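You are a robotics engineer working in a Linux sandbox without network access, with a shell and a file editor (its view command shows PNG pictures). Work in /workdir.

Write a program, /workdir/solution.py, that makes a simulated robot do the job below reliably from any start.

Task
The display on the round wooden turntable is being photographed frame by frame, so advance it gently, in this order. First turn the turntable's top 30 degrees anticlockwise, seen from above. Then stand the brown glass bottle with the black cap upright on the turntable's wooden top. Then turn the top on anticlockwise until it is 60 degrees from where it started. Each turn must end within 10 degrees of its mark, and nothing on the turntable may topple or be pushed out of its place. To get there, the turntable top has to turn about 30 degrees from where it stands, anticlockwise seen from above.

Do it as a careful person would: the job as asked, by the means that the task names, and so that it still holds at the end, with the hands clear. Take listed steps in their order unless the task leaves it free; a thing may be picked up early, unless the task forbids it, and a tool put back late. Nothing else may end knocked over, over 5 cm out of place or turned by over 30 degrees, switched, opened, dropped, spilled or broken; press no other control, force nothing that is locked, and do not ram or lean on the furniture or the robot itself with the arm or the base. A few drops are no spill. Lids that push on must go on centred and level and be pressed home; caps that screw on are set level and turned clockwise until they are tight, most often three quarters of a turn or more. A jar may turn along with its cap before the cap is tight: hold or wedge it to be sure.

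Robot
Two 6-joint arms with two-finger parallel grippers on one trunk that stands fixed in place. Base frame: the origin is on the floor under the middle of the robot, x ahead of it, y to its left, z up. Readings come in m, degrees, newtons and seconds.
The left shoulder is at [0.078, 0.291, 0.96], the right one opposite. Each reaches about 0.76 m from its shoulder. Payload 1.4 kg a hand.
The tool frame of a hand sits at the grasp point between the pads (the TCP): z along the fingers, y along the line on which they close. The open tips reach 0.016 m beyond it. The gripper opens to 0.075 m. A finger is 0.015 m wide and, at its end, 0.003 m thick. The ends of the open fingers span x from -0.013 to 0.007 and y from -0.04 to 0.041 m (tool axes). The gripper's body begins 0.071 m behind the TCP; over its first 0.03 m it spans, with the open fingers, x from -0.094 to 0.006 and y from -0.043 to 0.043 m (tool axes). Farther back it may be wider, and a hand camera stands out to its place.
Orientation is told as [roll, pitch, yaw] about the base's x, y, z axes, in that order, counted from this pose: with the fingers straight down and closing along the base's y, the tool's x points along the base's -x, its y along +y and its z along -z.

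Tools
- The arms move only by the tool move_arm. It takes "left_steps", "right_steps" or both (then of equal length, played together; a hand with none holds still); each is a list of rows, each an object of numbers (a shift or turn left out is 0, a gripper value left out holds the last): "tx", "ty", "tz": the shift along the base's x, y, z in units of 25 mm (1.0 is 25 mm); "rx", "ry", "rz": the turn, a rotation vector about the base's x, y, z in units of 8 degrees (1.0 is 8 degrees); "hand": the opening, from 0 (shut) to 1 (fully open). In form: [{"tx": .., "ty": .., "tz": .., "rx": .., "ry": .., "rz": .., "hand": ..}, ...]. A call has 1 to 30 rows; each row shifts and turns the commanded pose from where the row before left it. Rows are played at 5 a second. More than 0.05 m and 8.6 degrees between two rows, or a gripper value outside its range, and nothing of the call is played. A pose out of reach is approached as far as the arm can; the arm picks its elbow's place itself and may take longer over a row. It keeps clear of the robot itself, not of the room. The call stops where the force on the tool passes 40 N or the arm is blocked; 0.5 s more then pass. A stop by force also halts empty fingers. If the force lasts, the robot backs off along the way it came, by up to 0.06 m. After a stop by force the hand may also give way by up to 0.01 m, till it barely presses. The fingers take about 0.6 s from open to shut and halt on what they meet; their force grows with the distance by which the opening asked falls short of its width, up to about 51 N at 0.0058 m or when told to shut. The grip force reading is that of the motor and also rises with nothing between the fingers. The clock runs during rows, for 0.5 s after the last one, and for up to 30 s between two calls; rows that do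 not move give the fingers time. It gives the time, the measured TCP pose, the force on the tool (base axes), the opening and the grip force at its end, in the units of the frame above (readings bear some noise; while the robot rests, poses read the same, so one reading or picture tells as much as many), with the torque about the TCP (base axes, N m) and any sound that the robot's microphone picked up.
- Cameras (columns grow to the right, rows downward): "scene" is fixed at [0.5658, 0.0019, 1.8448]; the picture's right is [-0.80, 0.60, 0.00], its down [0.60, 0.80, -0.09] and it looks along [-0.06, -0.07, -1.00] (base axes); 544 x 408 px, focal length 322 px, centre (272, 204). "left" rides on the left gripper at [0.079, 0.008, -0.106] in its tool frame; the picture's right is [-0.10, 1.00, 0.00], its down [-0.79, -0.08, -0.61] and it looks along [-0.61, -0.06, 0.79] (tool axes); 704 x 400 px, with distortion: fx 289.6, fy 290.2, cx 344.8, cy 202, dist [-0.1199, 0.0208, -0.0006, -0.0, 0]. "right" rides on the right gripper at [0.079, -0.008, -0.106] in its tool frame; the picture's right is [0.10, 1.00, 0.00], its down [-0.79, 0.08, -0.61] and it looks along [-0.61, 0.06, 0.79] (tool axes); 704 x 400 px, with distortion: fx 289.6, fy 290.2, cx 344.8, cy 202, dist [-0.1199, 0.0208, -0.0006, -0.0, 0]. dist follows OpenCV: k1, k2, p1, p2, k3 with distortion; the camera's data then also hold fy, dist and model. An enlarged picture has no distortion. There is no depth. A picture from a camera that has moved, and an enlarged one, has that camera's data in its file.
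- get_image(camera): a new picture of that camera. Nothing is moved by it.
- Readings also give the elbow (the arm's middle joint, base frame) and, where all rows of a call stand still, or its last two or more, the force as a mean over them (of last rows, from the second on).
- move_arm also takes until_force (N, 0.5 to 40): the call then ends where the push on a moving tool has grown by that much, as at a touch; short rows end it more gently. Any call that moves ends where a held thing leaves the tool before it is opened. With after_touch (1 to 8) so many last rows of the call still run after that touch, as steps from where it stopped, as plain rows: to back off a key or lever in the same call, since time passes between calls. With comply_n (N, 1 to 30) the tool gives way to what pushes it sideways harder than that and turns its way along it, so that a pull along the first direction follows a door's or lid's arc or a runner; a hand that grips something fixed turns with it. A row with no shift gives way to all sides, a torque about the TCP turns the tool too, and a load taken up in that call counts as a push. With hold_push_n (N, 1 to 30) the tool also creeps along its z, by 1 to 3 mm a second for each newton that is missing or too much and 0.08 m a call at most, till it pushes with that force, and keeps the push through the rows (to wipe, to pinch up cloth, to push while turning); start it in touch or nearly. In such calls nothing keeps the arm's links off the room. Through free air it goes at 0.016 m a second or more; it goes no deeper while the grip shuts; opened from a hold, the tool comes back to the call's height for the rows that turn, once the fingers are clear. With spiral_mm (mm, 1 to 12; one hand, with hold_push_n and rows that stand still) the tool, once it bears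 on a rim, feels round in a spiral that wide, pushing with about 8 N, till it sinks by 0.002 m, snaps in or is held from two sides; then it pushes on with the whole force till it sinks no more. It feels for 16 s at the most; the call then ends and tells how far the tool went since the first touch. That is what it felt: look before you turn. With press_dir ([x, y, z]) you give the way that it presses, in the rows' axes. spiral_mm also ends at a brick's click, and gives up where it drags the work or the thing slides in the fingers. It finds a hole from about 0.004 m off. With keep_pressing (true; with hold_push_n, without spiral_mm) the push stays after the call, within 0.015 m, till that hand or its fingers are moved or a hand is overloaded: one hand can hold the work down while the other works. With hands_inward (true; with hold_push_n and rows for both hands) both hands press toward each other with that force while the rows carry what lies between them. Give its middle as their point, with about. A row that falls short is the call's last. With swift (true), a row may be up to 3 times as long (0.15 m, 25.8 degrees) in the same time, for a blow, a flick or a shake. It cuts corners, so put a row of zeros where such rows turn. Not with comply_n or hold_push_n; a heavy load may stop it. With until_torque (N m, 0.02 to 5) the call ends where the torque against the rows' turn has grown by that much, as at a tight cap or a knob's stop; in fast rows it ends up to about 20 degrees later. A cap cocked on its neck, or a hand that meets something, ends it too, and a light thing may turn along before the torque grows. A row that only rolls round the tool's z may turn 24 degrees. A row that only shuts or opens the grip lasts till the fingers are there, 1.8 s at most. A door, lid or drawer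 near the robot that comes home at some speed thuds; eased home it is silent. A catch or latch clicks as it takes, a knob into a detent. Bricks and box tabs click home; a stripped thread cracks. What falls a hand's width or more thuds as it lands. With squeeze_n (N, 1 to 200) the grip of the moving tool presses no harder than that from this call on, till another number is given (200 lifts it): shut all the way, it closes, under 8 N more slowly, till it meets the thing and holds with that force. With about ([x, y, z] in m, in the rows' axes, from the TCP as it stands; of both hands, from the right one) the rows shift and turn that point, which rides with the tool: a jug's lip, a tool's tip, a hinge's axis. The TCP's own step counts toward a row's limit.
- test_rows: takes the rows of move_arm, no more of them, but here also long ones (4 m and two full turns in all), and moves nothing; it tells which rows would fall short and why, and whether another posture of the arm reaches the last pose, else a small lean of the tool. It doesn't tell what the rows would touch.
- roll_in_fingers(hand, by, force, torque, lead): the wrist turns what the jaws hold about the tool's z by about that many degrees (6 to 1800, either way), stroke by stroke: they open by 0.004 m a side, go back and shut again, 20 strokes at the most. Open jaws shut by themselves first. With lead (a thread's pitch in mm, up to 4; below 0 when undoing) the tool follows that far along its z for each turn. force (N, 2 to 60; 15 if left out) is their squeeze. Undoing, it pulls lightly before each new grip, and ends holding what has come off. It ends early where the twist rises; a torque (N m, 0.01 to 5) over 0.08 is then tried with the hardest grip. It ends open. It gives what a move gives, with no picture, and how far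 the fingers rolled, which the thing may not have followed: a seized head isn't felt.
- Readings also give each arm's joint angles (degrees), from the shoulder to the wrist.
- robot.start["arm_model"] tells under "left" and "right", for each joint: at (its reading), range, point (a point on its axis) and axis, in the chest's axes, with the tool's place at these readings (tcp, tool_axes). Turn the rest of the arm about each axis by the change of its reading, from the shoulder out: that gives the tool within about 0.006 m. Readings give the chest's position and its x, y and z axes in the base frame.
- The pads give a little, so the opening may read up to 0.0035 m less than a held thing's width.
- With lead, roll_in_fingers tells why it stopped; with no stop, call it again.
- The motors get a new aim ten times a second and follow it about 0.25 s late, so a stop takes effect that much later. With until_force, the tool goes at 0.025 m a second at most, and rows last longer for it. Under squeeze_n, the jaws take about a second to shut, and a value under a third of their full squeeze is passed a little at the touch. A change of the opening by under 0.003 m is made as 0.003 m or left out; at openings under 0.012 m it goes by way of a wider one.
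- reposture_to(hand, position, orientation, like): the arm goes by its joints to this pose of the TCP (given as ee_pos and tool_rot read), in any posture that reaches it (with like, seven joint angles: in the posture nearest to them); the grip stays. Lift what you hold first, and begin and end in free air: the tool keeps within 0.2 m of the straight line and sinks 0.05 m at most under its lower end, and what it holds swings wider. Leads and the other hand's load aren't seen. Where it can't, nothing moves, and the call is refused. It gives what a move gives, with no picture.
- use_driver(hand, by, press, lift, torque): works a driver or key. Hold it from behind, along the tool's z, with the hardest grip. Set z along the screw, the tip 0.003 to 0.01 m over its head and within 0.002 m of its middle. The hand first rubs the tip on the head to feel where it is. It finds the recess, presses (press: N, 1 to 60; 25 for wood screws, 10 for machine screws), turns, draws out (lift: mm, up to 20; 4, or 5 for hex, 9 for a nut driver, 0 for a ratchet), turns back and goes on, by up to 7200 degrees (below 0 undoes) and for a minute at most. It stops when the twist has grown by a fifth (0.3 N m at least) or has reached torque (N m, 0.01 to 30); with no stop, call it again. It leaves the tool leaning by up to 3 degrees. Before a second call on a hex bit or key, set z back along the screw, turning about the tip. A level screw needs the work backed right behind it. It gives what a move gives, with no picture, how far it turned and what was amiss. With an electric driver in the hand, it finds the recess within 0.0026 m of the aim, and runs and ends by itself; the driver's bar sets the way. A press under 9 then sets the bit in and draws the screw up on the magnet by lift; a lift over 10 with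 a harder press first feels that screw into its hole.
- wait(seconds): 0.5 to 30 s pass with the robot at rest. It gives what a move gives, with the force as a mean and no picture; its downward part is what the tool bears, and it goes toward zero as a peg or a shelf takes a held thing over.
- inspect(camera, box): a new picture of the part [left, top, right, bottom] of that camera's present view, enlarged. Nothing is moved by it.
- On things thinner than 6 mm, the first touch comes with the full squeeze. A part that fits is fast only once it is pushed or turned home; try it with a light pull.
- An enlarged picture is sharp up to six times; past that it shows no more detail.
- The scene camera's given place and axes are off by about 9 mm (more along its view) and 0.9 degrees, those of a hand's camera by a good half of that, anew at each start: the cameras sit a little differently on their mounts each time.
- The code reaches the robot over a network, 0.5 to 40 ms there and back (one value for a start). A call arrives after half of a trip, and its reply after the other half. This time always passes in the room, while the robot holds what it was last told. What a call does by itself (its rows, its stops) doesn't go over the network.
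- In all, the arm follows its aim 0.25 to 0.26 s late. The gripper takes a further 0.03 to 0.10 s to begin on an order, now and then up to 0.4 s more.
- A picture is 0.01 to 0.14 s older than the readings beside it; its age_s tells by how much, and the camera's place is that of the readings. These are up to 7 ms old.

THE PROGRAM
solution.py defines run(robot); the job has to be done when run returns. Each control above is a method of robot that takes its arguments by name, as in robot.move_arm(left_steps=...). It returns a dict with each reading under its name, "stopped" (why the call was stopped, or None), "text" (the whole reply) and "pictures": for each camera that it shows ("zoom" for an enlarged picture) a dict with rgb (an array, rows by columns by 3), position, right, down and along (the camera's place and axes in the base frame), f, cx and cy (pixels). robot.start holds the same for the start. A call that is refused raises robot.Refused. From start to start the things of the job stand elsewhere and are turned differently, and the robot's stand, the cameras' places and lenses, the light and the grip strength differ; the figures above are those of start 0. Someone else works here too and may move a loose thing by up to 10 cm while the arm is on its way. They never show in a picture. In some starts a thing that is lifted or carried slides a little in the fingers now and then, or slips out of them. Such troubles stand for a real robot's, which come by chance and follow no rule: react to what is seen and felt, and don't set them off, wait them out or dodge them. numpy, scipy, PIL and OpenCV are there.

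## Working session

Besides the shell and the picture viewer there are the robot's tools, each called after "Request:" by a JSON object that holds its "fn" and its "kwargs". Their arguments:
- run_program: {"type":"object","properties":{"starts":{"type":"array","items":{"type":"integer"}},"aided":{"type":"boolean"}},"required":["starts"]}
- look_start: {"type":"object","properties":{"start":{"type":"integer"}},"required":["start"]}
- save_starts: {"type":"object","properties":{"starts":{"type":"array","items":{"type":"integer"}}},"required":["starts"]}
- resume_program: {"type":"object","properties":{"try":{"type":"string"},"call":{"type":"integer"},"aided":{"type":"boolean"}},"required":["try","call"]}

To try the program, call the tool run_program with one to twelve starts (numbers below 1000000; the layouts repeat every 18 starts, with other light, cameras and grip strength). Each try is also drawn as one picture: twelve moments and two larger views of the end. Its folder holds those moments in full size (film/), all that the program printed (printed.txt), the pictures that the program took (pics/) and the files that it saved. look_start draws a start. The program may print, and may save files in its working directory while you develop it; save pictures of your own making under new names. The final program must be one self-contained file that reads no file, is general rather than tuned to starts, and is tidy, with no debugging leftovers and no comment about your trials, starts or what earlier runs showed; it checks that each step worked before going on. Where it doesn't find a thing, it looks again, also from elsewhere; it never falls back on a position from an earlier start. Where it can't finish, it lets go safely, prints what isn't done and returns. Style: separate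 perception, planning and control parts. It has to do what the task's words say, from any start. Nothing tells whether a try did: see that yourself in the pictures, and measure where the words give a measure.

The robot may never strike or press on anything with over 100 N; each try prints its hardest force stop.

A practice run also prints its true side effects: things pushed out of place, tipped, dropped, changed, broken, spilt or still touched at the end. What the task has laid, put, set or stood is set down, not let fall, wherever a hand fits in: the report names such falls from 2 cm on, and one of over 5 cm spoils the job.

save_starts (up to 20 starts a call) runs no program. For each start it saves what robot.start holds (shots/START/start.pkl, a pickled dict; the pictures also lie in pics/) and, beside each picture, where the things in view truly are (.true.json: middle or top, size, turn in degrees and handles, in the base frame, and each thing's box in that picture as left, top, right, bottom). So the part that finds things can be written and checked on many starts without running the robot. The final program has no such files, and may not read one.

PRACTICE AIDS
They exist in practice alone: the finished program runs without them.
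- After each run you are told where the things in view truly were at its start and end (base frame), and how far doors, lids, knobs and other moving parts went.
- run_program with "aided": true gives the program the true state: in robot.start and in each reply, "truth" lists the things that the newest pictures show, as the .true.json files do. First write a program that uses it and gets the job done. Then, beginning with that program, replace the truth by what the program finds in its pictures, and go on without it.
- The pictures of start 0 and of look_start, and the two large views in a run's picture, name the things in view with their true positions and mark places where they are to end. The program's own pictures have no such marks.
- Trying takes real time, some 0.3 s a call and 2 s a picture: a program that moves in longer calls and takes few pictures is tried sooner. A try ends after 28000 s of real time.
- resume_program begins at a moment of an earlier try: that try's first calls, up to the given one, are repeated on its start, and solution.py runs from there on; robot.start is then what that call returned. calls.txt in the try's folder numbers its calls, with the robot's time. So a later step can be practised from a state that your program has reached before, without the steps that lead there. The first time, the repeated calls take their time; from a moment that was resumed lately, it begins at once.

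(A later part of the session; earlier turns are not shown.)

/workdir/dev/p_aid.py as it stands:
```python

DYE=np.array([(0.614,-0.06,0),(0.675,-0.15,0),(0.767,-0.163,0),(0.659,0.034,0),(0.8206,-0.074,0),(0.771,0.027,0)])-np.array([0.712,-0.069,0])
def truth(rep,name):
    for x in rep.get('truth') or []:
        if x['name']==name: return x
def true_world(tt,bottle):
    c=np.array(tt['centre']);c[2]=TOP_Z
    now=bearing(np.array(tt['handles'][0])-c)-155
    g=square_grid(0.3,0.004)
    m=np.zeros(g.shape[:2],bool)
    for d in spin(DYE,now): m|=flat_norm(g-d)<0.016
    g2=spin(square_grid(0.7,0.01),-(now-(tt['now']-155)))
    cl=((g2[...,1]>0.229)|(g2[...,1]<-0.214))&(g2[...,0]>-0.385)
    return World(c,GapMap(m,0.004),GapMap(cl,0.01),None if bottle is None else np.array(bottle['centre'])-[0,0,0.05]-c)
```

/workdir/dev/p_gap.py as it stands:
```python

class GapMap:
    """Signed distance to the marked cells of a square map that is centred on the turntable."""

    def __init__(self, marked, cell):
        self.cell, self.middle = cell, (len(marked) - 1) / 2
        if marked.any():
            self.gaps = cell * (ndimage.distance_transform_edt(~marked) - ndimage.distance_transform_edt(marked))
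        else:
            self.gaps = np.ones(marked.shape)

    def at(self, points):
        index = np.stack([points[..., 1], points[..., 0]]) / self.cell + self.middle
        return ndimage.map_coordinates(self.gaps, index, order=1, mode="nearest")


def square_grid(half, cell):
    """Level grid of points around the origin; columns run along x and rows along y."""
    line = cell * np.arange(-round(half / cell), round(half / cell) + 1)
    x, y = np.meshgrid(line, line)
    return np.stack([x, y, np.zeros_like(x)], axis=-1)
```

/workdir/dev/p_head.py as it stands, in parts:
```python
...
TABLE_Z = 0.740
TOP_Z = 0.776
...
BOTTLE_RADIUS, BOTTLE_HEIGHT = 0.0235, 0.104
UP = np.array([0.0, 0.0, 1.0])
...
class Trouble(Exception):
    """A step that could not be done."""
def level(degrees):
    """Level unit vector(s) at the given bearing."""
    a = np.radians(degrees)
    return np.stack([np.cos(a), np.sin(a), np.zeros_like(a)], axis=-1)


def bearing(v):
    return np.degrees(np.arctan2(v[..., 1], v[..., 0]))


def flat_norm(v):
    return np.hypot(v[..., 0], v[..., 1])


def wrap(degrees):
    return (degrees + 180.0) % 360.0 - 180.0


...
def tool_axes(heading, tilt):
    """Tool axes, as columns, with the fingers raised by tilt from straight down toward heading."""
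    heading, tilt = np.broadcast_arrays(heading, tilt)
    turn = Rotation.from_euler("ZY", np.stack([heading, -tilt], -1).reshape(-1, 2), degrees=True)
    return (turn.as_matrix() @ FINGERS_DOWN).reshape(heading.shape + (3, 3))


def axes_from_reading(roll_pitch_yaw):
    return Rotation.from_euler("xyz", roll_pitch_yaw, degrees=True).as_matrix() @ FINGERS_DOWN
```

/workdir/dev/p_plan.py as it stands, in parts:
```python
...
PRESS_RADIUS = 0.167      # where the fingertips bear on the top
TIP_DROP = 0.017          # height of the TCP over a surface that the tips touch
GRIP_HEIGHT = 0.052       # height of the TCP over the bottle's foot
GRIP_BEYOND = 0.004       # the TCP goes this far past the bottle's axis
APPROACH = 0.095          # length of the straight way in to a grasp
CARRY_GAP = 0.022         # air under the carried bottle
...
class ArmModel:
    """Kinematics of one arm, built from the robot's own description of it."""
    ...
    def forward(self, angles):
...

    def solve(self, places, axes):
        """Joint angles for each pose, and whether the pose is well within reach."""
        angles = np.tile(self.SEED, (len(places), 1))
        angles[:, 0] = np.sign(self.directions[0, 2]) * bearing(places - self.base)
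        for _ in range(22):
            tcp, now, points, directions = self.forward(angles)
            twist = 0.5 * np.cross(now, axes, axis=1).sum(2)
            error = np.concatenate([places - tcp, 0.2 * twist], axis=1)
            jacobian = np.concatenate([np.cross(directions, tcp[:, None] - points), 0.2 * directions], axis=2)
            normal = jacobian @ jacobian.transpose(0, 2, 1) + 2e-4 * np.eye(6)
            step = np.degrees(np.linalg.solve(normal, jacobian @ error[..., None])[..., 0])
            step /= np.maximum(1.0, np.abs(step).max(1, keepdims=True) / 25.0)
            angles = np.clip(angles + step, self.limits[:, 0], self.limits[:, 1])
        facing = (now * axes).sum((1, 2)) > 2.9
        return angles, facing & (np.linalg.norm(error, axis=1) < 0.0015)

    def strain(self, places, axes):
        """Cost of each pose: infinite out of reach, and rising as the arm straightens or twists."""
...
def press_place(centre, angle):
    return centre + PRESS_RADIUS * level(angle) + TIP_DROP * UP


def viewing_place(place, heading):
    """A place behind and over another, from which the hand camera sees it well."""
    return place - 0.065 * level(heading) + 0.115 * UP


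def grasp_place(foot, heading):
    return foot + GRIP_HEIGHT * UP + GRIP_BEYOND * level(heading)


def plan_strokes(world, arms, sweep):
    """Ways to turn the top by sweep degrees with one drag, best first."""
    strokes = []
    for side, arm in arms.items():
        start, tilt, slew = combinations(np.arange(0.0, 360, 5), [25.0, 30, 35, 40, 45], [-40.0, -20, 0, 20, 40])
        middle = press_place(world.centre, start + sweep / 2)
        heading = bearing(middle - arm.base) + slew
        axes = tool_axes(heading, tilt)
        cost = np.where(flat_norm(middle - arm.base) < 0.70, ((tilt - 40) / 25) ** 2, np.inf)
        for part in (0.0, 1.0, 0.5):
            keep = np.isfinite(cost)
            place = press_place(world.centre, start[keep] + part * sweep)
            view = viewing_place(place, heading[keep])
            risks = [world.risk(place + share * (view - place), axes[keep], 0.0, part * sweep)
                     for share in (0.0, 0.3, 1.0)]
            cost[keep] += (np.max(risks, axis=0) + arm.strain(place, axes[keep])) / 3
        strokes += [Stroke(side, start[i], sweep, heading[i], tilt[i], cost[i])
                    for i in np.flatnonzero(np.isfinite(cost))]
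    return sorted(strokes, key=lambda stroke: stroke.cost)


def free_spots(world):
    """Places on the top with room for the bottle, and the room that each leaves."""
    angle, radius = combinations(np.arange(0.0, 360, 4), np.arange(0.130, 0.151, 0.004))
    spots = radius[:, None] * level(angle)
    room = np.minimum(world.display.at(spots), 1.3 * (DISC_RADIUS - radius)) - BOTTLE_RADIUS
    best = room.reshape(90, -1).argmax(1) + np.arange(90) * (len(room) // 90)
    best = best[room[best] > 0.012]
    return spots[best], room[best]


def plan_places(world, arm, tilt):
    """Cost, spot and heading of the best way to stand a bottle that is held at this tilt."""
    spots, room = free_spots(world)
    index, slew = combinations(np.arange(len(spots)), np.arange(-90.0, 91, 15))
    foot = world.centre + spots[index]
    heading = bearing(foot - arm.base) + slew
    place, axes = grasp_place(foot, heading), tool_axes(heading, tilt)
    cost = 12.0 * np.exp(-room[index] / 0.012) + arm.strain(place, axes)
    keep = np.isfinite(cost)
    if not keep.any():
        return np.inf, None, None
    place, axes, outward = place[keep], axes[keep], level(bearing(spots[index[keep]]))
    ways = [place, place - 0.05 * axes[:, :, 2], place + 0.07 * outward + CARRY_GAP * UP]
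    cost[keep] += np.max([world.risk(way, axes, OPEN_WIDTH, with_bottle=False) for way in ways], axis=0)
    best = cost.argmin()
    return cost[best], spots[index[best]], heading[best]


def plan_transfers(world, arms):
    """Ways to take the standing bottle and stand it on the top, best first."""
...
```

```bash
cd /workdir; python3 - <<'E'
s=open('dev/p_plan.py').read()
a=s.index('def free_spots');b=s.index('def plan_places')
s=s[:a]+'''def free_spots(world):
    """Places on the top with room for the bottle, and the room that each leaves."""
    spots = SPOT_RADIUS * level(np.arange(0.0, 360, 3))
    room = world.display.at(spots) - BOTTLE_RADIUS
    return spots[room > 0.012], room[room > 0.012]


'''+s[b:]
s=s.replace("TIP_DROP = 0.017 ","SPOT_RADIUS = 0.147       # where the bottle is stood\nTIP_DROP = 0.017 ")
s=s.replace("cost = 12.0 * np.exp(-room[index] / 0.012) + arm","cost = 25.0 * np.exp(-room[index] / 0.012) + arm")
open('dev/p_plan.py','w').write(s)
E
python3 dev/t2.py | cut -d'|' -f2,3
cat > dev/p_ctl.py <<'E'

# ======================================================================================
# Control
# ======================================================================================

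ROW_SHIFT, ROW_TURN, ROWS_PER_CALL, ROWS_PER_SECOND = 0.025, 8.0, 30, 5
PARK_REACH, PARK_Z, PARK_TILT, PARK_BEARING = 0.22, 1.03, 15.0, 60.0
TRAVEL_Z = 0.96
FAST, SLOW, CREEP = 0.16, 0.06, 0.025    # m/s


class Hand:
    """One arm: keeps the pose it was told (its aim) beside the pose it reads."""

    def __init__(self, robot, side):
        self.robot, self.side = robot, side
        self.model = ArmModel(robot.start, side)
        self.reading = robot.start
        self.aim, self.aim_axes = self.place, self.axes

    @property
    def place(self):
        return np.array(self.reading[self.side + "_ee_pos"])

    @property
    def axes(self):
        return axes_from_reading(self.reading[self.side + "_tool_rot"])

    @property
    def width(self):
        return self.reading[self.side + "_gripper_width"]

    def rows(self, poses, step, turn_step):
        rows, place, axes = [], self.aim, self.aim_axes
        for next_place, next_axes in poses:
            shift = next_place - place
            turn = Rotation.from_matrix(next_axes @ axes.T).as_rotvec(degrees=True)
            count = int(np.ceil(max(np.linalg.norm(shift) / step, np.linalg.norm(turn) / turn_step, 1e-6)))
            values = np.r_[shift / ROW_SHIFT, turn / ROW_TURN] / count
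            rows += [dict(zip(("tx", "ty", "tz", "rx", "ry", "rz"), values.tolist())) for _ in range(count)]
            place, axes = next_place, next_axes
        return rows

    def play(self, rows, **options):
        for first in range(0, len(rows), ROWS_PER_CALL):
            steps = {self.side + "_steps": rows[first:first + ROWS_PER_CALL]}
            self.reading = self.robot.move_arm(**steps, **options)
            if self.reading["stopped"]:
                self.aim, self.aim_axes = self.place, self.axes
                raise Trouble(f"the {self.side} arm was stopped: {self.reading['stopped']}")

    def follow(self, poses, speed, opening=None):
        rows = self.rows(poses, speed / ROWS_PER_SECOND, 7.0)
        if opening is not None:
            rows[0]["hand"] = opening
        self.aim, self.aim_axes = poses[-1]
        self.play(rows)

    def shift(self, by, speed):
        self.follow([(self.aim + by, self.aim_axes)], speed)

    def settle(self, target, tolerance=0.0025, weights=(1.0, 1.0, 1.0)):
        """Move the aim until the soft arm rests at the target."""
        for _ in range(4):
            miss = (target - self.place) * weights
            if np.linalg.norm(miss) < tolerance:
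                return
            self.shift(miss, CREEP)

    def grip(self, opening, **options):
        self.play([{"hand": opening}, {}], **options)

    def swing(self, goal, heading, tilt):
        """Poses that carry the hand round its shoulder to a goal."""
        start, end = self.aim - self.model.base, goal - self.model.base
        start_heading = bearing(self.aim_axes[:, 1]) - 90.0
        start_tilt = np.degrees(np.arcsin(self.aim_axes[:, 2] @ level(start_heading)))
        first = np.array([bearing(start), flat_norm(start), start[2], wrap(start_heading - bearing(start)), start_tilt])
        last = np.array([bearing(end), flat_norm(end), end[2], wrap(heading - bearing(end)), tilt])
        count = int(np.ceil(max((np.abs(last - first) / [6.5, 0.03, 0.03, 6.5, 6.5]).max(), 1)))
        return [(self.model.base + reach * level(azimuth) + z * UP, tool_axes(azimuth + slew, lean))
                for azimuth, reach, z, slew, lean in np.linspace(first, last, count + 1)[1:]]

    def rise(self):
        if self.aim[2] < TRAVEL_Z - 0.005:
            inward = level(bearing(self.model.base - self.aim))
            draw_in = max(0.0, flat_norm(self.aim - self.model.base) - 0.52)
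            self.follow([(self.aim + draw_in * inward + (TRAVEL_Z - self.aim[2]) * UP, self.aim_axes)], FAST)

    def tuck(self, azimuth):
        self.follow(self.swing(self.model.base + PARK_REACH * level(azimuth) + PARK_Z * UP, azimuth, PARK_TILT), FAST)

    def park(self, outward=PARK_BEARING):
        """Draw the hand in and swing it aside, out of the scene camera's view of the work."""
        azimuth = outward * np.sign(self.model.base[1])
        self.rise()
        if flat_norm(self.aim - self.model.base) > PARK_REACH + 0.01:
            self.tuck(bearing(self.aim - self.model.base))
        if abs(bearing(self.aim - self.model.base) - azimuth) > 1.0:
            self.tuck(azimuth)

    def travel(self, goal, heading, tilt, opening=None):
        """Go over all that stands on the table, and come down to the goal."""
        out = goal - self.model.base
        self.rise()
        if abs(wrap(bearing(out) - bearing(self.aim - self.model.base))) > 45.0:
            self.tuck(bearing(self.aim - self.model.base))
            self.tuck(bearing(out))
        over = self.model.base + min(flat_norm(out), 0.52) * level(bearing(out)) + max(TRAVEL_Z, goal[2]) * UP
        self.follow(self.swing(over, heading, tilt) + [(goal, tool_axes(heading, tilt))], FAST, opening)

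    def lower_onto(self, height):
        """Sink until something bears the hand, which is expected at this height of the TCP."""
        self.shift((height - 0.013 - self.aim[2]) * UP, CREEP)
        while self.place[2] > height - 0.022:
            before = self.place[2]
            self.shift(-0.006 * UP, CREEP)
            if before - self.place[2] < 0.002:
                return True
        return False

E
cat > dev/p_job0.py <<'E'
import pickle
np.set_printoptions(precision=4,suppress=True,linewidth=170)
def run(robot):
    LOG=[];state={}
    hands={k:Hand(robot,k) for k in ('left','right')};arms={k:h.model for k,h in hands.items()}
    def note(r):
        for n in ('turntable top','lemon fragrance bottle'):
            if truth(r,n): state[n]=truth(r,n)
    def snap(tag,h=None,box=None):
        if h: r=robot.get_image(camera=h.side)
        elif box is not None: r=robot.inspect(camera='scene',box=box)
        else: r=robot.get_image(camera='scene')
        note(r);b=truth(r,'lemon fragrance bottle')
        LOG.append(dict(tag=tag,pic=list(r['pictures'].values())[0],truth=r['truth'],state=dict(state),side=h and h.side,place=h and h.place,axes=h and h.axes,width=h and h.width))
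        print(tag,h and (h.reading['t'],h.place,h.place-h.aim,h.width),state['turntable top']['now'],b and (b['centre'],b['tilt']))
        return r
    def zoom(tag,p,half):
        pic=robot.start['pictures']['scene'];d=p-pic['position'];z=d@pic['along']
        u=pic['cx']+pic['f']*(d@pic['right'])/z;v=pic['cy']+pic['f']*(d@pic['down'])/z;hh=min(half*pic['f']/z,204)
        u=np.clip(u,hh*4/3,544-hh*4/3);v=np.clip(v,hh,408-hh)
        snap(tag,box=[int(u-hh*4/3),int(v-hh),int(u+hh*4/3),int(v+hh)])
    def world():
        return true_world(state['turntable top'],state['lemon fragrance bottle'])
    def turn(tag,sweep):
        w=world();S=plan_strokes(w,arms,sweep)[0];h=hands[S.side];print(S)
        R=tool_axes(S.heading,S.tilt)
        h.travel(viewing_place(press_place(w.centre,S.start+sweep),S.heading),S.heading,S.tilt,0.0);snap(tag+'_v0',h)
        h.follow([(viewing_place(press_place(w.centre,S.start),S.heading),R)],FAST);snap(tag+'_v1',h)
        p=press_place(w.centre,S.start)
        h.follow([(p+0.03*UP,R)],SLOW);h.settle(p,weights=(1,1,0));snap(tag+'_v2',h)
        ok=h.lower_onto(p[2]);print('touch',ok,h.place-p,h.place-h.aim)
        a0=bearing(h.place-w.centre);aim=h.aim-w.centre
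        u=np.linspace(0,1,21)[1:];u=u*u*(3-2*u)
        h.follow([(w.centre+aim-press_place(0,a0)+press_place(0,a0+sweep*x),R) for x in u],FAST)
        for i in range(2):
            miss=sweep-wrap(bearing(h.place-w.centre)-a0);print('miss',miss,'r',flat_norm(h.place-w.centre),h.place-h.aim)
            if abs(miss)<1: break
            h.shift(level(a0+sweep+90)*np.radians(miss)*PRESS_RADIUS,CREEP)
        snap(tag+'_end',h)
        h.follow([(h.place+0.015*UP,R)],CREEP)
        h.follow([(viewing_place(h.aim-0.015*UP,S.heading),R)],SLOW)
        h.park()
        zoom(tag+'_disc',w.centre,0.235)
    try:
        note(robot.start)
        for h in hands.values(): h.park()
        snap('scene');w=world()
        zoom('disc0',w.centre,0.235);zoom('bottle0',w.centre+w.bottle,0.1)
        turn('t1',30.)
        snap('scene1')
        for attempt in range(3):
            w=world();T=plan_transfers(w,arms)[0];h=hands[T.side];print(T)
            foot=w.centre+w.bottle;g=grasp_place(foot,T.grasp_heading);R=tool_axes(T.grasp_heading,T.tilt)
            h.travel(g-APPROACH*R[:,2]+0.03*UP,T.grasp_heading,T.tilt,1.0);snap('g_far',h)
            if np.linalg.norm(world().bottle-w.bottle)>0.01: h.park();continue
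            h.follow([(g-0.06*R[:,2],R)],SLOW);h.settle(g-0.06*R[:,2]);snap('g_near',h)
            if np.linalg.norm(world().bottle-w.bottle)>0.01: h.park();continue
            break
        h.shift(g-h.place,SLOW);h.settle(g);snap('g_at',h)
        h.grip(0.0);snap('g_shut',h);print(h.reading[h.side+'_grasp_force'])
        z=h.place[2]+TOP_Z-TABLE_Z
        h.follow([(h.place*[1,1,0]+(z+CARRY_GAP+0.012)*UP,R)],SLOW);snap('g_up',h)
        R=tool_axes(T.place_heading,T.tilt);p=grasp_place(w.centre+T.spot,T.place_heading);p[2]=h.aim[2]
        h.follow([(p+0.075*level(bearing(T.spot)),R)],SLOW);snap('p_gate',h)
        h.follow([(p,R)],SLOW);h.settle(p,weights=(1,1,0));snap('p_over',h)
        ok=h.lower_onto(z);print('touch',ok,h.place[2]-z,h.place-h.aim);snap('p_down',h)
        h.follow([(h.place-0.004*UP,R)],CREEP)
        h.play([{'hand':x} for x in (0.62,0.7,0.8,0.9,1.0)]);snap('p_open',h)
        h.shift(-0.07*R[:,2]+0.02*UP,SLOW);snap('p_back',h)
        h.park();zoom('disc2',w.centre,0.235)
        turn('t2',60-(state['turntable top']['now']-155))
    except Trouble as e: print('TROUBLE',e)
    finally: pickle.dump(LOG,open('log.pkl','wb'))
E
cat dev/p_head.py dev/p_gap.py dev/p_plan.py dev/p_ctl.py dev/p_aid.py dev/p_job0.py > solution.py
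```

```text
 r t45 h42>40 at -120 0.147 c3.6 [0.047 0.02 ] | r a180 h21 t45 c0.5 g0.036 1.1
 r t0 h-29>-115 at -168 0.147 c5.7 [0.039 0.017] | r a135 h-61 t45 c1.1 g0.042 1.2
 r t45 h35>40 at -120 0.147 c3.6 [0.047 0.02 ] | r a180 h21 t45 c0.5 g0.036 1.0
 r t45 h39>45 at -120 0.147 c3.6 [0.047 0.023] | l a115 h-19 t45 c0.5 g0.035 1.0
 r t45 h42>39 at -120 0.147 c4.3 [0.047 0.02 ] | r a180 h19 t45 c0.5 g0.037 0.8
 r t45 h29>29 at -120 0.147 c4.9 [0.047 0.014] | r a180 h24 t45 c0.5 g0.036 0.8
 r t45 h49>45 at -120 0.147 c3.6 [0.047 0.023] | l a115 h-19 t45 c0.5 g0.035 1.0
 r t45 h30>41 at -120 0.147 c3.6 [0.047 0.021] | r a180 h23 t45 c0.5 g0.036 1.2
 r t45 h37>39 at -120 0.147 c4.3 [0.047 0.02 ] | r a180 h19 t45 c0.5 g0.037 0.7
 r t45 h47>39 at -120 0.147 c4.3 [0.047 0.02 ] | r a180 h19 t45 c0.5 g0.037 0.8
 r t45 h35>35 at -120 0.147 c3.8 [0.047 0.018] | r a180 h16 t45 c0.5 g0.037 1.0
 r t45 h41>41 at -120 0.147 c3.6 [0.047 0.021] | r a180 h23 t45 c0.5 g0.036 1.3
 r t45 h48>40 at -120 0.147 c3.6 [0.047 0.02 ] | r a180 h21 t45 c0.5 g0.036 1.0
 r t45 h44>29 at -120 0.147 c4.9 [0.047 0.014] | r a180 h24 t45 c0.5 g0.036 0.8
 r t45 h58>41 at -120 0.147 c3.7 [0.047 0.021] | r a180 h23 t45 c0.5 g0.036 1.4
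 r t45 h42>40 at -120 0.147 c3.6 [0.047 0.02 ] | r a180 h21 t45 c0.5 g0.036 1.1
 r t45 h41>39 at -120 0.147 c4.3 [0.047 0.02 ] | r a180 h19 t45 c0.5 g0.037 0.9
 r t38 h48>65 at -117 0.147 c3.9 [0.063 0.031] | r a180 h17 t45 c0.5 g0.037 1.4
```

Request:
{"fn": "run_program", "kwargs": {"starts": [2], "aided": true}}

```text
start 2: the program ran to its end; ended at 117 s after 81 calls; force stops 0; side effects: none; picture: runs/005_start2/film.png
truly, at the start (base frame, m): turntable top middle [0.712, -0.069, 0.767], turned to 155.0 degrees (shut 0.0, open 360.0); lemon fragrance bottle middle [0.457, -0.021, 0.79], turned 130.0 degrees; wooden turntable top [0.712, -0.069, 0.776], turned -25.0 degrees; fragrance bottle cap middle [0.457, -0.021, 0.836], turned 130.0 degrees; dropper cap middle [0.614, -0.06, 0.855], turned -67.0 degrees; probe cover middle [0.459, 0.349, 0.942], turned 170.0 degrees; number four scale tare button middle [0.389, -0.373, 0.761], slid to -0.0 (shut 0.0, open 0.001); candle wick middle [0.473, 0.26, 0.805], turned 112.0 degrees; dye bottle middle [0.614, -0.06, 0.82], turned -67.0 degrees; glass measuring jug middle [0.468, 0.263, 0.811], turned -14.0 degrees; number two thermometer middle [0.478, 0.287, 0.852], turned 170.0 degrees; dropper cap middle [0.675, -0.15, 0.855], turned -39.0 degrees; number four scale middle [0.457, -0.405, 0.75], turned -90.0 degrees; number four scale power button middle [0.389, -0.438, 0.761], slid to -0.0 (shut 0.0, open 0.001); wax leaf middle [0.671, -0.088, 0.815], turned 145.0 degrees; wax succulent middle [0.671, -0.058, 0.819], turned -116.0 degrees
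truly, at the end (base frame, m): turntable top middle [0.712, -0.069, 0.767], turned to 190.3 degrees (shut 0.0, open 360.0); lemon fragrance bottle middle [0.649, -0.196, 0.826], turned 136.0 degrees; probe cover middle [0.459, 0.349, 0.942], turned 170.0 degrees; number two scale tare button middle [0.38, 0.484, 0.761], slid to -0.0 (shut 0.0, open 0.001); number two scale power button middle [0.378, 0.419, 0.761], slid to -0.0 (shut 0.0, open 0.001); number four scale power button middle [0.389, -0.438, 0.761], slid to -0.0 (shut 0.0, open 0.001); checked cloth middle [0.219, -0.565, 0.682], its own corners [[0.302, -0.698, 0.587], [0.294, -0.422, 0.589], [0.199, -0.444, 0.552], [0.214, -0.696, 0.557]], 24% lying open; rose candle middle [0.385, 0.655, 0.786], turned -155.0 degrees; number four scale tare button middle [0.389, -0.373, 0.761], slid to -0.0 (shut 0.0, open 0.001); number four thermometer middle [0.495, -0.614, 0.851], turned -38.0 degrees; number two scale middle [0.447, 0.449, 0.75], turned -92.0 degrees; glass measuring jug middle [0.46, -0.611, 0.811], turned 54.0 degrees; number four scale middle [0.457, -0.405, 0.75], turned -90.0 degrees; tealight middle [0.45, 0.63, 0.751], turned 180.0 degrees; probe cover middle [0.546, -0.653, 0.941], turned -38.0 degrees; laminated work mat middle [0.475, -0.493, 0.74], turned -91.0 degrees
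truly, parts that move: turntable top turns from 0 (shut) to 360 (open) degrees: 155 at the start, 155 to 190.3 on the way, 190.3 at the end; number four scale tare button slides from 0 (shut) to 1 (open) mm: -0 at the start, -0 to -0 on the way, -0 at the end; number four scale power button slides from 0 (shut) to 1 (open) mm: -0 at the start, -0 to -0 on the way, -0 at the end; number two scale tare button slides from 0 (shut) to 1 (open) mm: -0 at the start, -0 to -0 on the way, -0 at the end; number two scale power button slides from 0 (shut) to 1 (open) mm: -0 at the start, -0 to -0 on the way, -0 at the end; spray trigger turns from 0 (shut) to 22 (open) degrees: -0 at the start, -0 to -0 on the way, -0 at the end
 -0.021, 0.79], 0)
Transfer(side='right', tilt=45.0, grasp_heading=np.float64(35.0993885754941), place_heading=np.float64(40.16412554904643), spot=array([-0.0735, -0.1273,  0.    ]), cost=np.float64(3.741385825775635))
g_far (52.1, array([ 0.4072, -0.0567,  0.8953]), array([0.0019, 0.0006, 0.0061]), 0.075) 186.0 ([0.457, -0.021, 0.79], 0)
g_near (54.7, array([ 0.4263, -0.0425,  0.8339]), array([-0.0029, -0.0013,  0.    ]), 0.075) 186.0 ([0.457, -0.021, 0.79], 0)
g_at (56.3, array([ 0.4593, -0.0186,  0.7928]), array([-0.0039, -0.0012,  0.0008]), 0.075) 186.0 ([0.457, -0.021, 0.79], 0)
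g_shut (58.0, array([ 0.4606, -0.0181,  0.7935]), array([-0.0026, -0.0007,  0.0015]), 0.0454) 186.0 ([0.455, -0.019, 0.79], 0)
54.2
g_up (59.8, array([ 0.4524, -0.0238,  0.8479]), array([-0.0082, -0.0057, -0.0156]), 0.0454) 186.0 ([0.447, -0.025, 0.844], 3)
p_gate (65.2, array([ 0.5986, -0.2564,  0.8598]), array([-0.0055,  0.0023, -0.0037]), 0.0454) 186.0 ([0.593, -0.256, 0.855], 2)
p_over (68.1, array([ 0.642 , -0.1932,  0.8587]), array([-0.0049, -0.    , -0.0048]), 0.0454) 186.0 ([0.638, -0.195, 0.854], 2)
touch True 0.0008999999999999009 [ 0.0066 -0.0012  0.0199]
p_down (71.6, array([ 0.6535, -0.1944,  0.8304]), array([ 0.0066, -0.0012,  0.0199]), 0.0454) 190.3 ([0.649, -0.195, 0.826], 1)
p_open (77.0, array([ 0.654 , -0.1954,  0.8314]), array([ 0.0005, -0.001 ,  0.005 ]), 0.075) 190.3 ([0.649, -0.196, 0.826], 0)
p_back (79.2, array([ 0.6196, -0.223 ,  0.8908]), array([ 0.0039,  0.0033, -0.0051]), 0.075) 190.3 ([0.649, -0.196, 0.826], 0)
disc2 None 190.3 ([0.649, -0.196, 0.826], 0)
Stroke(side='right', start=np.float64(185.0), sweep=24.69999999999999, heading=np.float64(0.197440256136872), tilt=np.float64(45.0), cost=np.float64(0.5252319471713494))
t2_v0 (93.1, array([ 0.5051, -0.1515,  0.9153]), array([0.0032, 0.0005, 0.0073]), 0.0) 190.3 ([0.649, -0.196, 0.826], 0)
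t2_v1 (94.3, array([ 0.4803, -0.0835,  0.9093]), array([-0.0003,  0.0003,  0.0013]), 0.0) 190.3 ([0.649, -0.196, 0.826], 0)
t2_v2 (96.7, array([ 0.5439, -0.083 ,  0.827 ]), array([-0.0017,  0.0006,  0.004 ]), 0.0) 190.3 ([0.649, -0.196, 0.826], 0)
touch True [ 0.0071  0.005  -0.0037] [0.0071 0.005  0.0153]
miss -2.0622332833154076 r 0.15401902479888643 [0.0138 0.0058 0.015 ]
miss -1.0181741506686421 r 0.15368685695270104 [0.0156 0.0031 0.0151]
t2_end (106.2, array([ 0.5771, -0.1409,  0.7892]), array([0.0163, 0.0035, 0.0152]), 0.0) 190.3 ([0.649, -0.196, 0.826], 0)
t2_disc None 190.3 ([0.649, -0.196, 0.826], 0)
```

```bash
cd /workdir; head -14 runs/005_start2/printed.txt | cut -c1-220; cat > dev/show.py <<'E'
import pickle,sys,cv2,numpy as np
def mosaic(ims,cols,path,scale=1):
    H=max(i.shape[0] for i in ims);W=max(i.shape[1] for i in ims)
    ims=[cv2.copyMakeBorder(i,0,H-i.shape[0],0,W-i.shape[1],0) for i in ims]
    while len(ims)%cols: ims.append(ims[0]*0)
    m=np.vstack([np.hstack(ims[i:i+cols]) for i in range(0,len(ims),cols)])
    if scale!=1: m=cv2.resize(m,None,fx=scale,fy=scale,interpolation=cv2.INTER_AREA)
    cv2.imwrite(path,m)
def label(im,t):
    im=np.ascontiguousarray(im);cv2.putText(im,t,(5,22),0,0.7,(0,0,255),2);return im
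if __name__=='__main__':
    L=pickle.load(open(f'runs/{sys.argv[1]}/log.pkl','rb'))
    mosaic([label(e['pic']['rgb'][:,:,::-1],e['tag']) for e in L if e['tag'] in sys.argv[2:]],3,'pics/a.png',0.75)
E
python3 dev/show.py 005_start2 t1_v1 t1_end g_far g_near g_at g_up p_gate p_over p_down t2_v1 t2_v2 t2_end
```

```text
scene None 155.0 ([0.457, -0.021, 0.79], 0)
disc0 None 155.0 ([0.457, -0.021, 0.79], 0)
bottle0 None 155.0 ([0.457, -0.021, 0.79], 0)
Stroke(side='right', start=np.float64(210.0), sweep=30.0, heading=np.float64(11.943126096536304), tilt=np.float64(40.0), cost=np.float64(0.24605284397306704))
t1_v0 (18.3, array([ 0.5664, -0.2274,  0.9167]), array([ 0.0015, -0.0003,  0.0087]), 0.0) 155.0 ([0.457, -0.021, 0.79], 0)
t1_v1 (19.5, array([ 0.5027, -0.1679,  0.9049]), array([-0.0011, -0.0019, -0.0031]), 0.0) 155.0 ([0.457, -0.021, 0.79], 0)
t1_v2 (24.1, array([ 0.5683, -0.1514,  0.8256]), array([0.0017, 0.0012, 0.0026]), 0.0) 155.0 ([0.457, -0.021, 0.79], 0)
touch True [ 0.0063  0.0016 -0.0029] [0.0071 0.0017 0.0161]
miss -1.537880530482056 r 0.16023086469216846 [0.0088 0.0023 0.0167]
miss -1.4522974765195897 r 0.15956531578009048 [0.0128 0.0008 0.0169]
t1_end (33.5, array([ 0.6376, -0.2089,  0.7907]), array([ 0.0168, -0.0001,  0.0167]), 0.0) 188.4 ([0.457, -0.021, 0.79], 0)
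t1_disc None 186.0 ([0.457, -0.021, 0.79], 0)
scene1 None 186.0 ([0.457, -0.021, 0.79], 0)
Transfer(side='right', tilt=45.0, grasp_heading=np.float64(35.0993885754941), place_heading=np.float64(40.16412554904643), spot=array([-0.0735, -0.1273,  0.    ]), cost=np.float64(3.741385825775635))
```

View /workdir/pics/a.png

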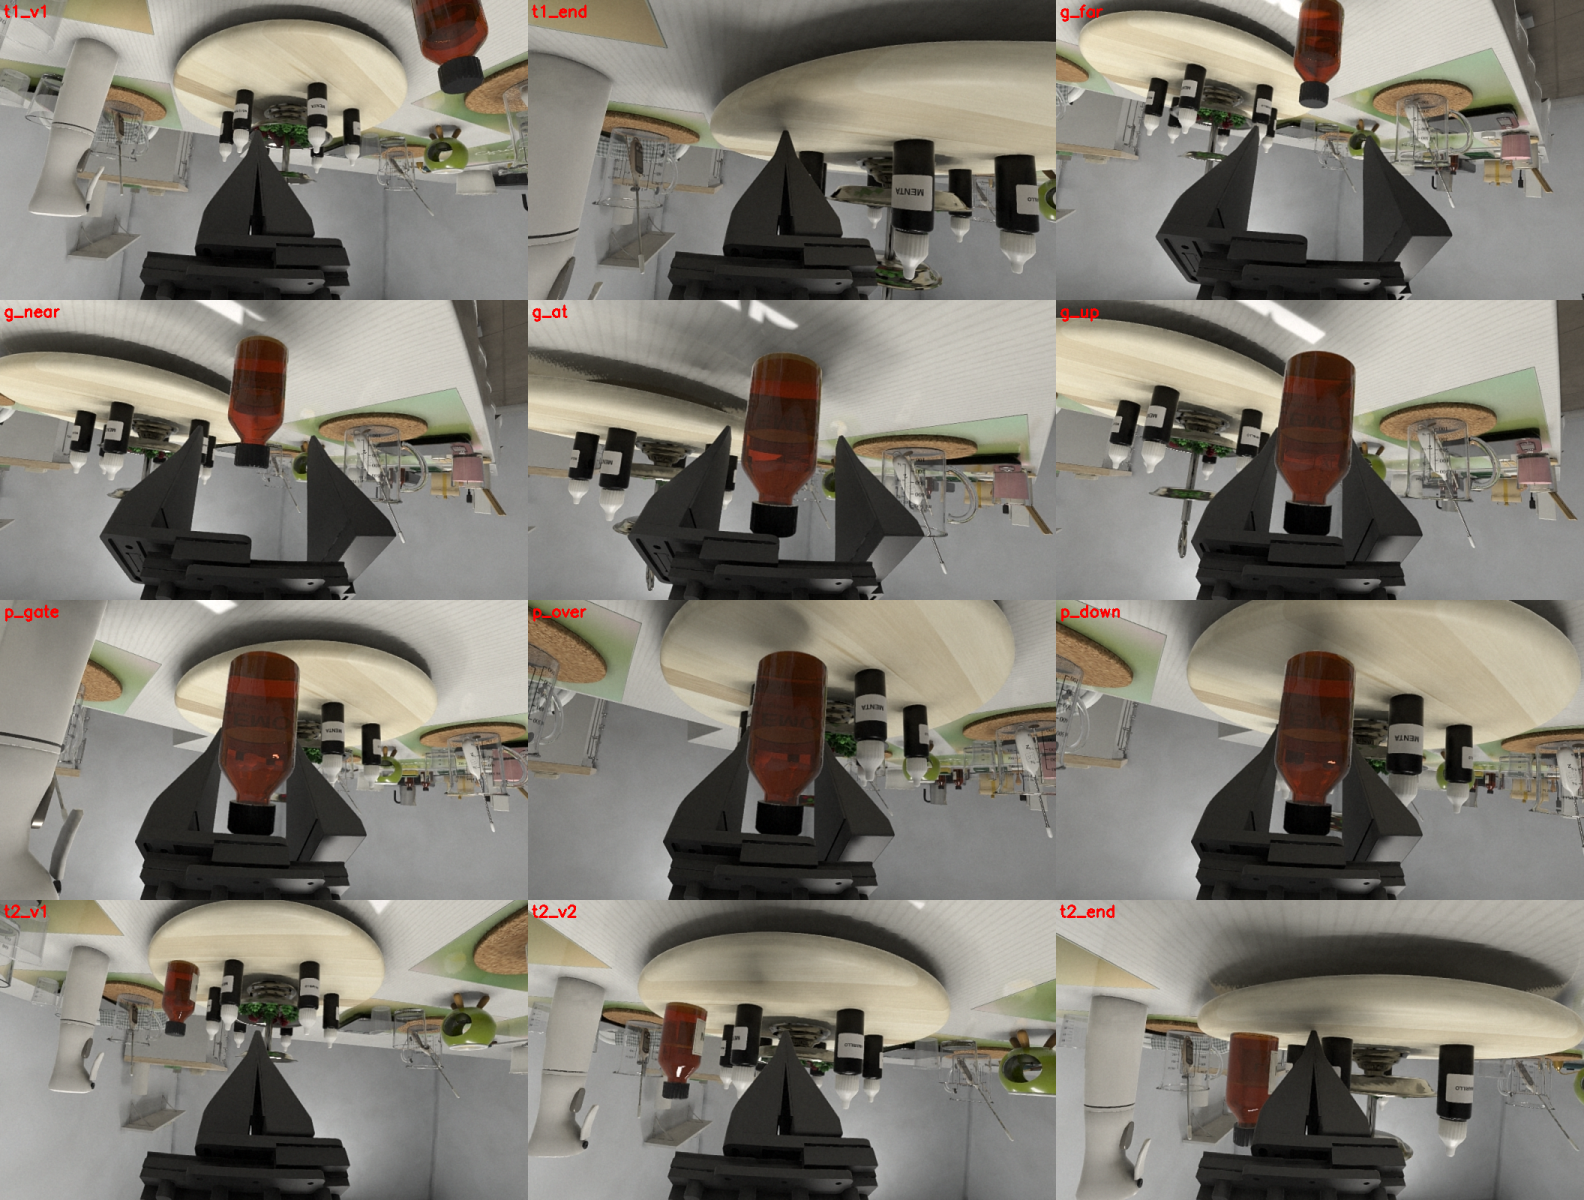

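```bash
cd /workdir; cat > dev/t3.py <<'E'
exec(''.join(open(f'dev/p_{n}.py').read() for n in ['head','gap','plan']))
import pickle
np.set_printoptions(precision=2,suppress=True,linewidth=170)
d=pickle.load(open('shots/0/start.pkl','rb'));A=ArmModel(d,'right')
L=pickle.load(open('runs/003_start0/log.pkl','rb'))
X=[];Y=[]
for tag,p,R,r in L:
    if 'right_ee_pos' not in r: continue
    q=np.array(r['right_joint angles'])[A.JOINTS]
    tcp,now,pts,dirs=A.forward(q[None])
    J=np.concatenate([np.cross(dirs,tcp[:,None]-pts),dirs],2)[0]
    e=np.r_[np.array(r['right_ee_pos'])-p,Rotation.from_matrix(axes_from_reading(r['right_tool_rot'])@R.T).as_rotvec()]
    dq=np.linalg.solve(J.T,e);tau=J@np.r_[r['right_ft_force'],r['right_ft_torque']]
    print(f'{tag:8}',np.degrees(dq),tau,((tcp[0]-r['right_ee_pos'])*1000).round(1))
    X.append(dq);Y.append(tau)
X=np.array(X);Y=np.array(Y)
for i in range(6): print(i,np.polyfit(X[:,i],Y[:,i],1))
E
python3 dev/t3.py
```

```text
up       [ 0.23 -0.37  0.91 -0.11 -0.28 -0.08] [-0.47  0.74  2.03  1.25  0.25 -0.11] [-0.1 -0.2  0.1]
v1       [ 0.06 -0.65  0.54 -0.19  0.05 -0.18] [-0.18  1.63  3.04  2.4   0.05 -0.05] [ 0.1 -0.  -0.2]
v2       [-0.18 -0.48 -0.64  0.61  0.    0.01] [-0.49 -0.41  0.8   1.03  0.14 -0.02] [-0.  -0.3  0.4]
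v3       [-0.05 -0.97 -0.12  0.09  0.15  0.06] [-0.18 -0.45  0.69  0.77  0.06 -0.01] [-0.1  0.1  0.3]
closed   [-0.08 -1.19  0.42 -0.12 -0.01 -0.02] [-0.17 -1.22 -0.18  0.32  0.06  0.03] [-0.1 -0.3 -0.3]
z0.04    [ 0.02 -0.93 -0.02  0.05  0.05  0.06] [ 0.55 -1.16 -0.6  -0.09 -0.21  0.06] [-0.1 -0.2 -0. ]
z0.035   [ 0.04 -0.76 -0.1  -0.04  0.05  0.07] [ 0.04 -1.1  -0.47 -0.   -0.01 -0.01] [0.5 0.  0.6]
z0.03    [ 0.17 -0.6  -0.24  0.04  0.17  0.1 ] [-0.41 -1.09 -1.04 -0.46  0.06 -0.07] [ 0.1 -0.1  0.3]
z0.025   [ 0.12 -0.85  0.13 -0.19  0.14  0.06] [-0.13 -1.32 -1.07 -0.41  0.02 -0.  ] [ 0.3 -0.6  0.1]
z0.02    [ 0.1  -0.96  0.11  0.05  0.13  0.04] [ 0.23 -0.35  0.8   0.74 -0.09 -0.01] [ 0.   0.5 -0.2]
z0.015   [-0.02 -0.64 -0.2   0.14  0.02  0.02] [-0.09 -0.28  0.8   0.77  0.03  0.05] [-0.3 -0.8 -0.4]
z0.01    [ 0.13 -0.87 -0.31  0.28  0.15  0.06] [-0.24 -1.07 -0.37  0.06  0.06 -0.04] [-0.3  0.1 -0.4]
z0.005   [ 0.04 -1.32 -0.49  0.51  0.05  0.07] [ 0.31 -0.85  0.72  0.82 -0.06  0.02] [0.2 0.2 0.1]
z0.0     [ 0.13 -1.74 -0.59  0.34 -0.14  0.07] [-0.15 -2.16 -1.05 -0.16  0.02  0.  ] [ 0.1 -0.1  0.2]
z-0.005  [ 0.08 -2.15 -0.64  0.1  -0.32  0.11] [-0.42 -3.06 -1.33 -0.14  0.14 -0.01] [ 0.5 -0.4  0.1]
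arc0     [ 0.69 -1.25 -1.76 -0.8  -0.85  0.18] [ 0.32 -3.09 -1.94 -0.64 -0.15  0.08] [ 0.1 -0.2  0.7]
arc1     [ 0.33 -1.69 -0.77 -1.74 -0.28  0.02] [ 0.31 -2.24 -1.51 -0.52 -0.13  0.05] [-0.  -0.5 -0.5]
arc2     [ 0.34 -1.87 -0.47 -1.56 -0.18  0.02] [ 0.58 -2.48 -0.34  0.4  -0.17  0.03] [ 0.3 -0.4  0.5]
lift     [ 0.28  0.84  0.71 -0.35 -0.07  0.05] [-0.11  1.31  0.9   0.27 -0.04 -0.01] [ 0.6 -0.5  0.5]
0 [39.47 -0.12]
1 [92.05  0.58]
2 [81.37  0.26]
3 [19.62  0.39]
4 [4.64 0.01]
5 [16.69 -0.01]
```

```bash
cd /workdir; python3 - <<'E'
s=open('dev/p_plan.py').read()
s=s.replace('''    SEED =''','''    STIFFNESS = np.array([80.0, 80.0, 80.0, 10.0, 10.0, 10.0])    # N m / rad
    SEED =''')
s=s.replace('''    def solve(self''','''    def give(self, reading, force):
        """Shift and turn by which the aim must lead the soft arm for the tool to exert this force."""
        tcp, _, points, directions = self.forward(np.array(reading)[None, self.JOINTS])
        levers = np.cross(directions[0], tcp - points[0])
        bends = levers @ force / self.STIFFNESS
        return bends @ levers, Rotation.from_rotvec(bends @ directions[0]).as_matrix()

    def solve(self''')
s=s.replace("place - 0.065 * level(heading) + 0.115 * UP","place - 0.10 * level(heading) + 0.105 * UP")
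s=s.replace("APPROACH = 0.095 ","APPROACH = 0.115 ")
s=s.replace('''        cost = np.where(flat_norm(middle - arm.base) < 0.70, ((tilt - 40) / 25) ** 2, np.inf)
''','''        askew = wrap(heading - bearing(world.centre - middle))
        cost = np.where(flat_norm(middle - arm.base) < 0.70, ((tilt - 36) / 25) ** 2 + (askew / 80) ** 2, np.inf)
''')
s=s.replace('''arm.strain(place, axes)
    keep = np.isfinite(cost)
    if not''','''arm.strain(place, axes)
    cost += (wrap(heading - bearing(-spots[index])) / 70) ** 2 + flat_norm(spots[index] - world.bottle) / 0.06
    keep = np.isfinite(cost)
    if not''')
open('dev/p_plan.py','w').write(s)
s=open('dev/p_ctl.py').read()
s=s[:s.index('    def lower_onto')]+'''    def leaning(self, place, axes, force):
        """The aim that makes the hand, resting at this pose, push straight down with this force."""
        shift, turn = self.model.give(self.reading[self.side + "_joint angles"], -force * UP)
        return place + shift, turn @ axes

    def bear_down(self, target, axes, force):
        """Sink onto what is expected to bear the hand at the target. Tells whether something did."""
        self.shift((target[2] - 0.005 - self.aim[2]) * UP, CREEP)
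        while self.place[2] > target[2] - 0.022:
            height = self.place[2]
            self.follow([self.leaning(np.r_[target[:2], height], axes, force)], CREEP)
            if height - self.place[2] < 0.002:
                return True
        return False

    def relax(self, axes):
        self.follow([(self.place, axes)], CREEP)

'''
open('dev/p_ctl.py','w').write(s)
s=open('dev/p_job0.py').read()
s=s.replace("ok=h.lower_onto(p[2])","ok=h.bear_down(p,R,7.0)")
s=s.replace("h.follow([(w.centre+aim-press_place(0,a0)+press_place(0,a0+sweep*x),R) for x in u],FAST)","h.follow([(w.centre+aim-press_place(0,a0)+press_place(0,a0+sweep*x),h.aim_axes) for x in u],FAST)")
s=s.replace("        h.follow([(h.place+0.015*UP,R)],CREEP)\n","        h.relax(R);print('relaxed',h.place-h.aim);h.follow([h.leaning(h.place,R,-4.)],CREEP)\n")
s=s.replace("viewing_place(h.aim-0.015*UP,S.heading)","viewing_place(press_place(w.centre,S.start+sweep),S.heading)")
s=s.replace("g-APPROACH*R[:,2]+0.03*UP","g-APPROACH*R[:,2]")
s=s.replace("ok=h.lower_onto(z)","ok=h.bear_down(np.r_[p[:2],z],R,3.0)")
s=s.replace("h.follow([(h.place-0.004*UP,R)],CREEP)","h.relax(R)")
s=s.replace("p+0.075*level","p+0.06*level")
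s=s.replace("print(T)","print(T.side,T.tilt,round(T.grasp_heading),round(T.place_heading),round(bearing(T.spot)))").replace("print(S)","print(S.side,S.start,round(S.sweep),round(S.heading),S.tilt)")
s=s.replace("    finally: pickle.dump(LOG,open('log.pkl','wb'))","    finally: pickle.dump(LOG,open('log.pkl','wb'));print('.'*1500)")
open('dev/p_job0.py','w').write(s)
E
python3 dev/t2.py; cat dev/p_head.py dev/p_gap.py dev/p_plan.py dev/p_ctl.py dev/p_aid.py dev/p_job0.py > solution.py
```

```text
0 r a210 h12 t40 c0.4 g0.045 | r t45 h27>10 at 177 0.147 c8.1 [0.047 0.014] | l a120 h-25 t45 c0.7 g0.034 1.1
1 r a95 h-44 t45 c1.6 g0.028 | r t0 h-29>-114 at -171 0.147 c12.1 [0.039 0.017] | r a135 h-61 t45 c1.4 g0.042 1.1
2 r a210 h12 t40 c0.4 g0.045 | r t45 h35>10 at 177 0.147 c7.4 [0.047 0.014] | l a120 h-25 t45 c0.7 g0.034 0.9
3 r a210 h17 t40 c0.4 g0.045 | r t45 h24>-1 at 180 0.147 c6.6 [0.047 0.018] | l a120 h-21 t45 c0.7 g0.034 0.9
4 r a210 h11 t40 c0.5 g0.045 | r t45 h27>8 at 177 0.147 c8.6 [0.047 0.015] | l a120 h-23 t45 c0.9 g0.034 0.7
5 l a150 h-27 t45 c0.5 g0.037 | r t45 h14>-3 at 180 0.147 c8.1 [0.047 0.017] | l a120 h-19 t45 c0.8 g0.035 0.7
6 r a210 h17 t40 c0.4 g0.045 | r t45 h34>-1 at 180 0.147 c8.4 [0.047 0.018] | l a120 h-21 t45 c0.7 g0.034 0.9
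7 r a215 h12 t40 c0.7 g0.035 | r t45 h15>-3 at 180 0.147 c6.7 [0.047 0.017] | l a120 h-27 t45 c0.8 g0.034 1.0
8 r a210 h11 t40 c0.5 g0.045 | r t45 h22>8 at 177 0.147 c7.7 [0.047 0.015] | l a120 h-23 t45 c0.9 g0.034 0.6
9 r a210 h11 t40 c0.5 g0.045 | r t45 h32>8 at 177 0.147 c9.4 [0.047 0.015] | l a120 h-23 t45 c0.9 g0.034 0.6
10 r a205 h8 t40 c0.5 g0.039 | r t38 h35>5 at 177 0.147 c7.9 [0.063 0.016] | l a120 h-29 t45 c0.9 g0.034 0.9
11 r a210 h13 t40 c0.4 g0.045 | r t45 h41>-3 at 180 0.147 c7.8 [0.047 0.017] | l a120 h-27 t45 c0.8 g0.034 1.1
12 r a210 h12 t40 c0.4 g0.045 | r t45 h33>10 at 177 0.147 c9.1 [0.047 0.014] | l a120 h-25 t45 c0.7 g0.034 0.9
13 r a205 h17 t45 c0.5 g0.044 | r t45 h29>-3 at 180 0.147 c9.1 [0.047 0.017] | l a120 h-19 t45 c0.8 g0.035 0.7
14 r a210 h13 t40 c0.4 g0.045 | r t38 h43>56 at -120 0.147 c8.7 [0.061 0.027] | r a180 h23 t45 c0.6 g0.036 1.1
15 r a210 h12 t40 c0.4 g0.045 | r t45 h27>10 at 177 0.147 c8.5 [0.047 0.014] | l a120 h-25 t45 c0.7 g0.034 1.0
16 r a210 h11 t40 c0.5 g0.045 | r t45 h26>8 at 177 0.147 c8.8 [0.047 0.015] | l a120 h-23 t45 c0.9 g0.034 0.8
17 r a210 h7 t40 c0.5 g0.045 | r t38 h33>8 at 177 0.147 c8.0 [0.063 0.014] | l a115 h-10 t45 c1.0 g0.037 1.3
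```

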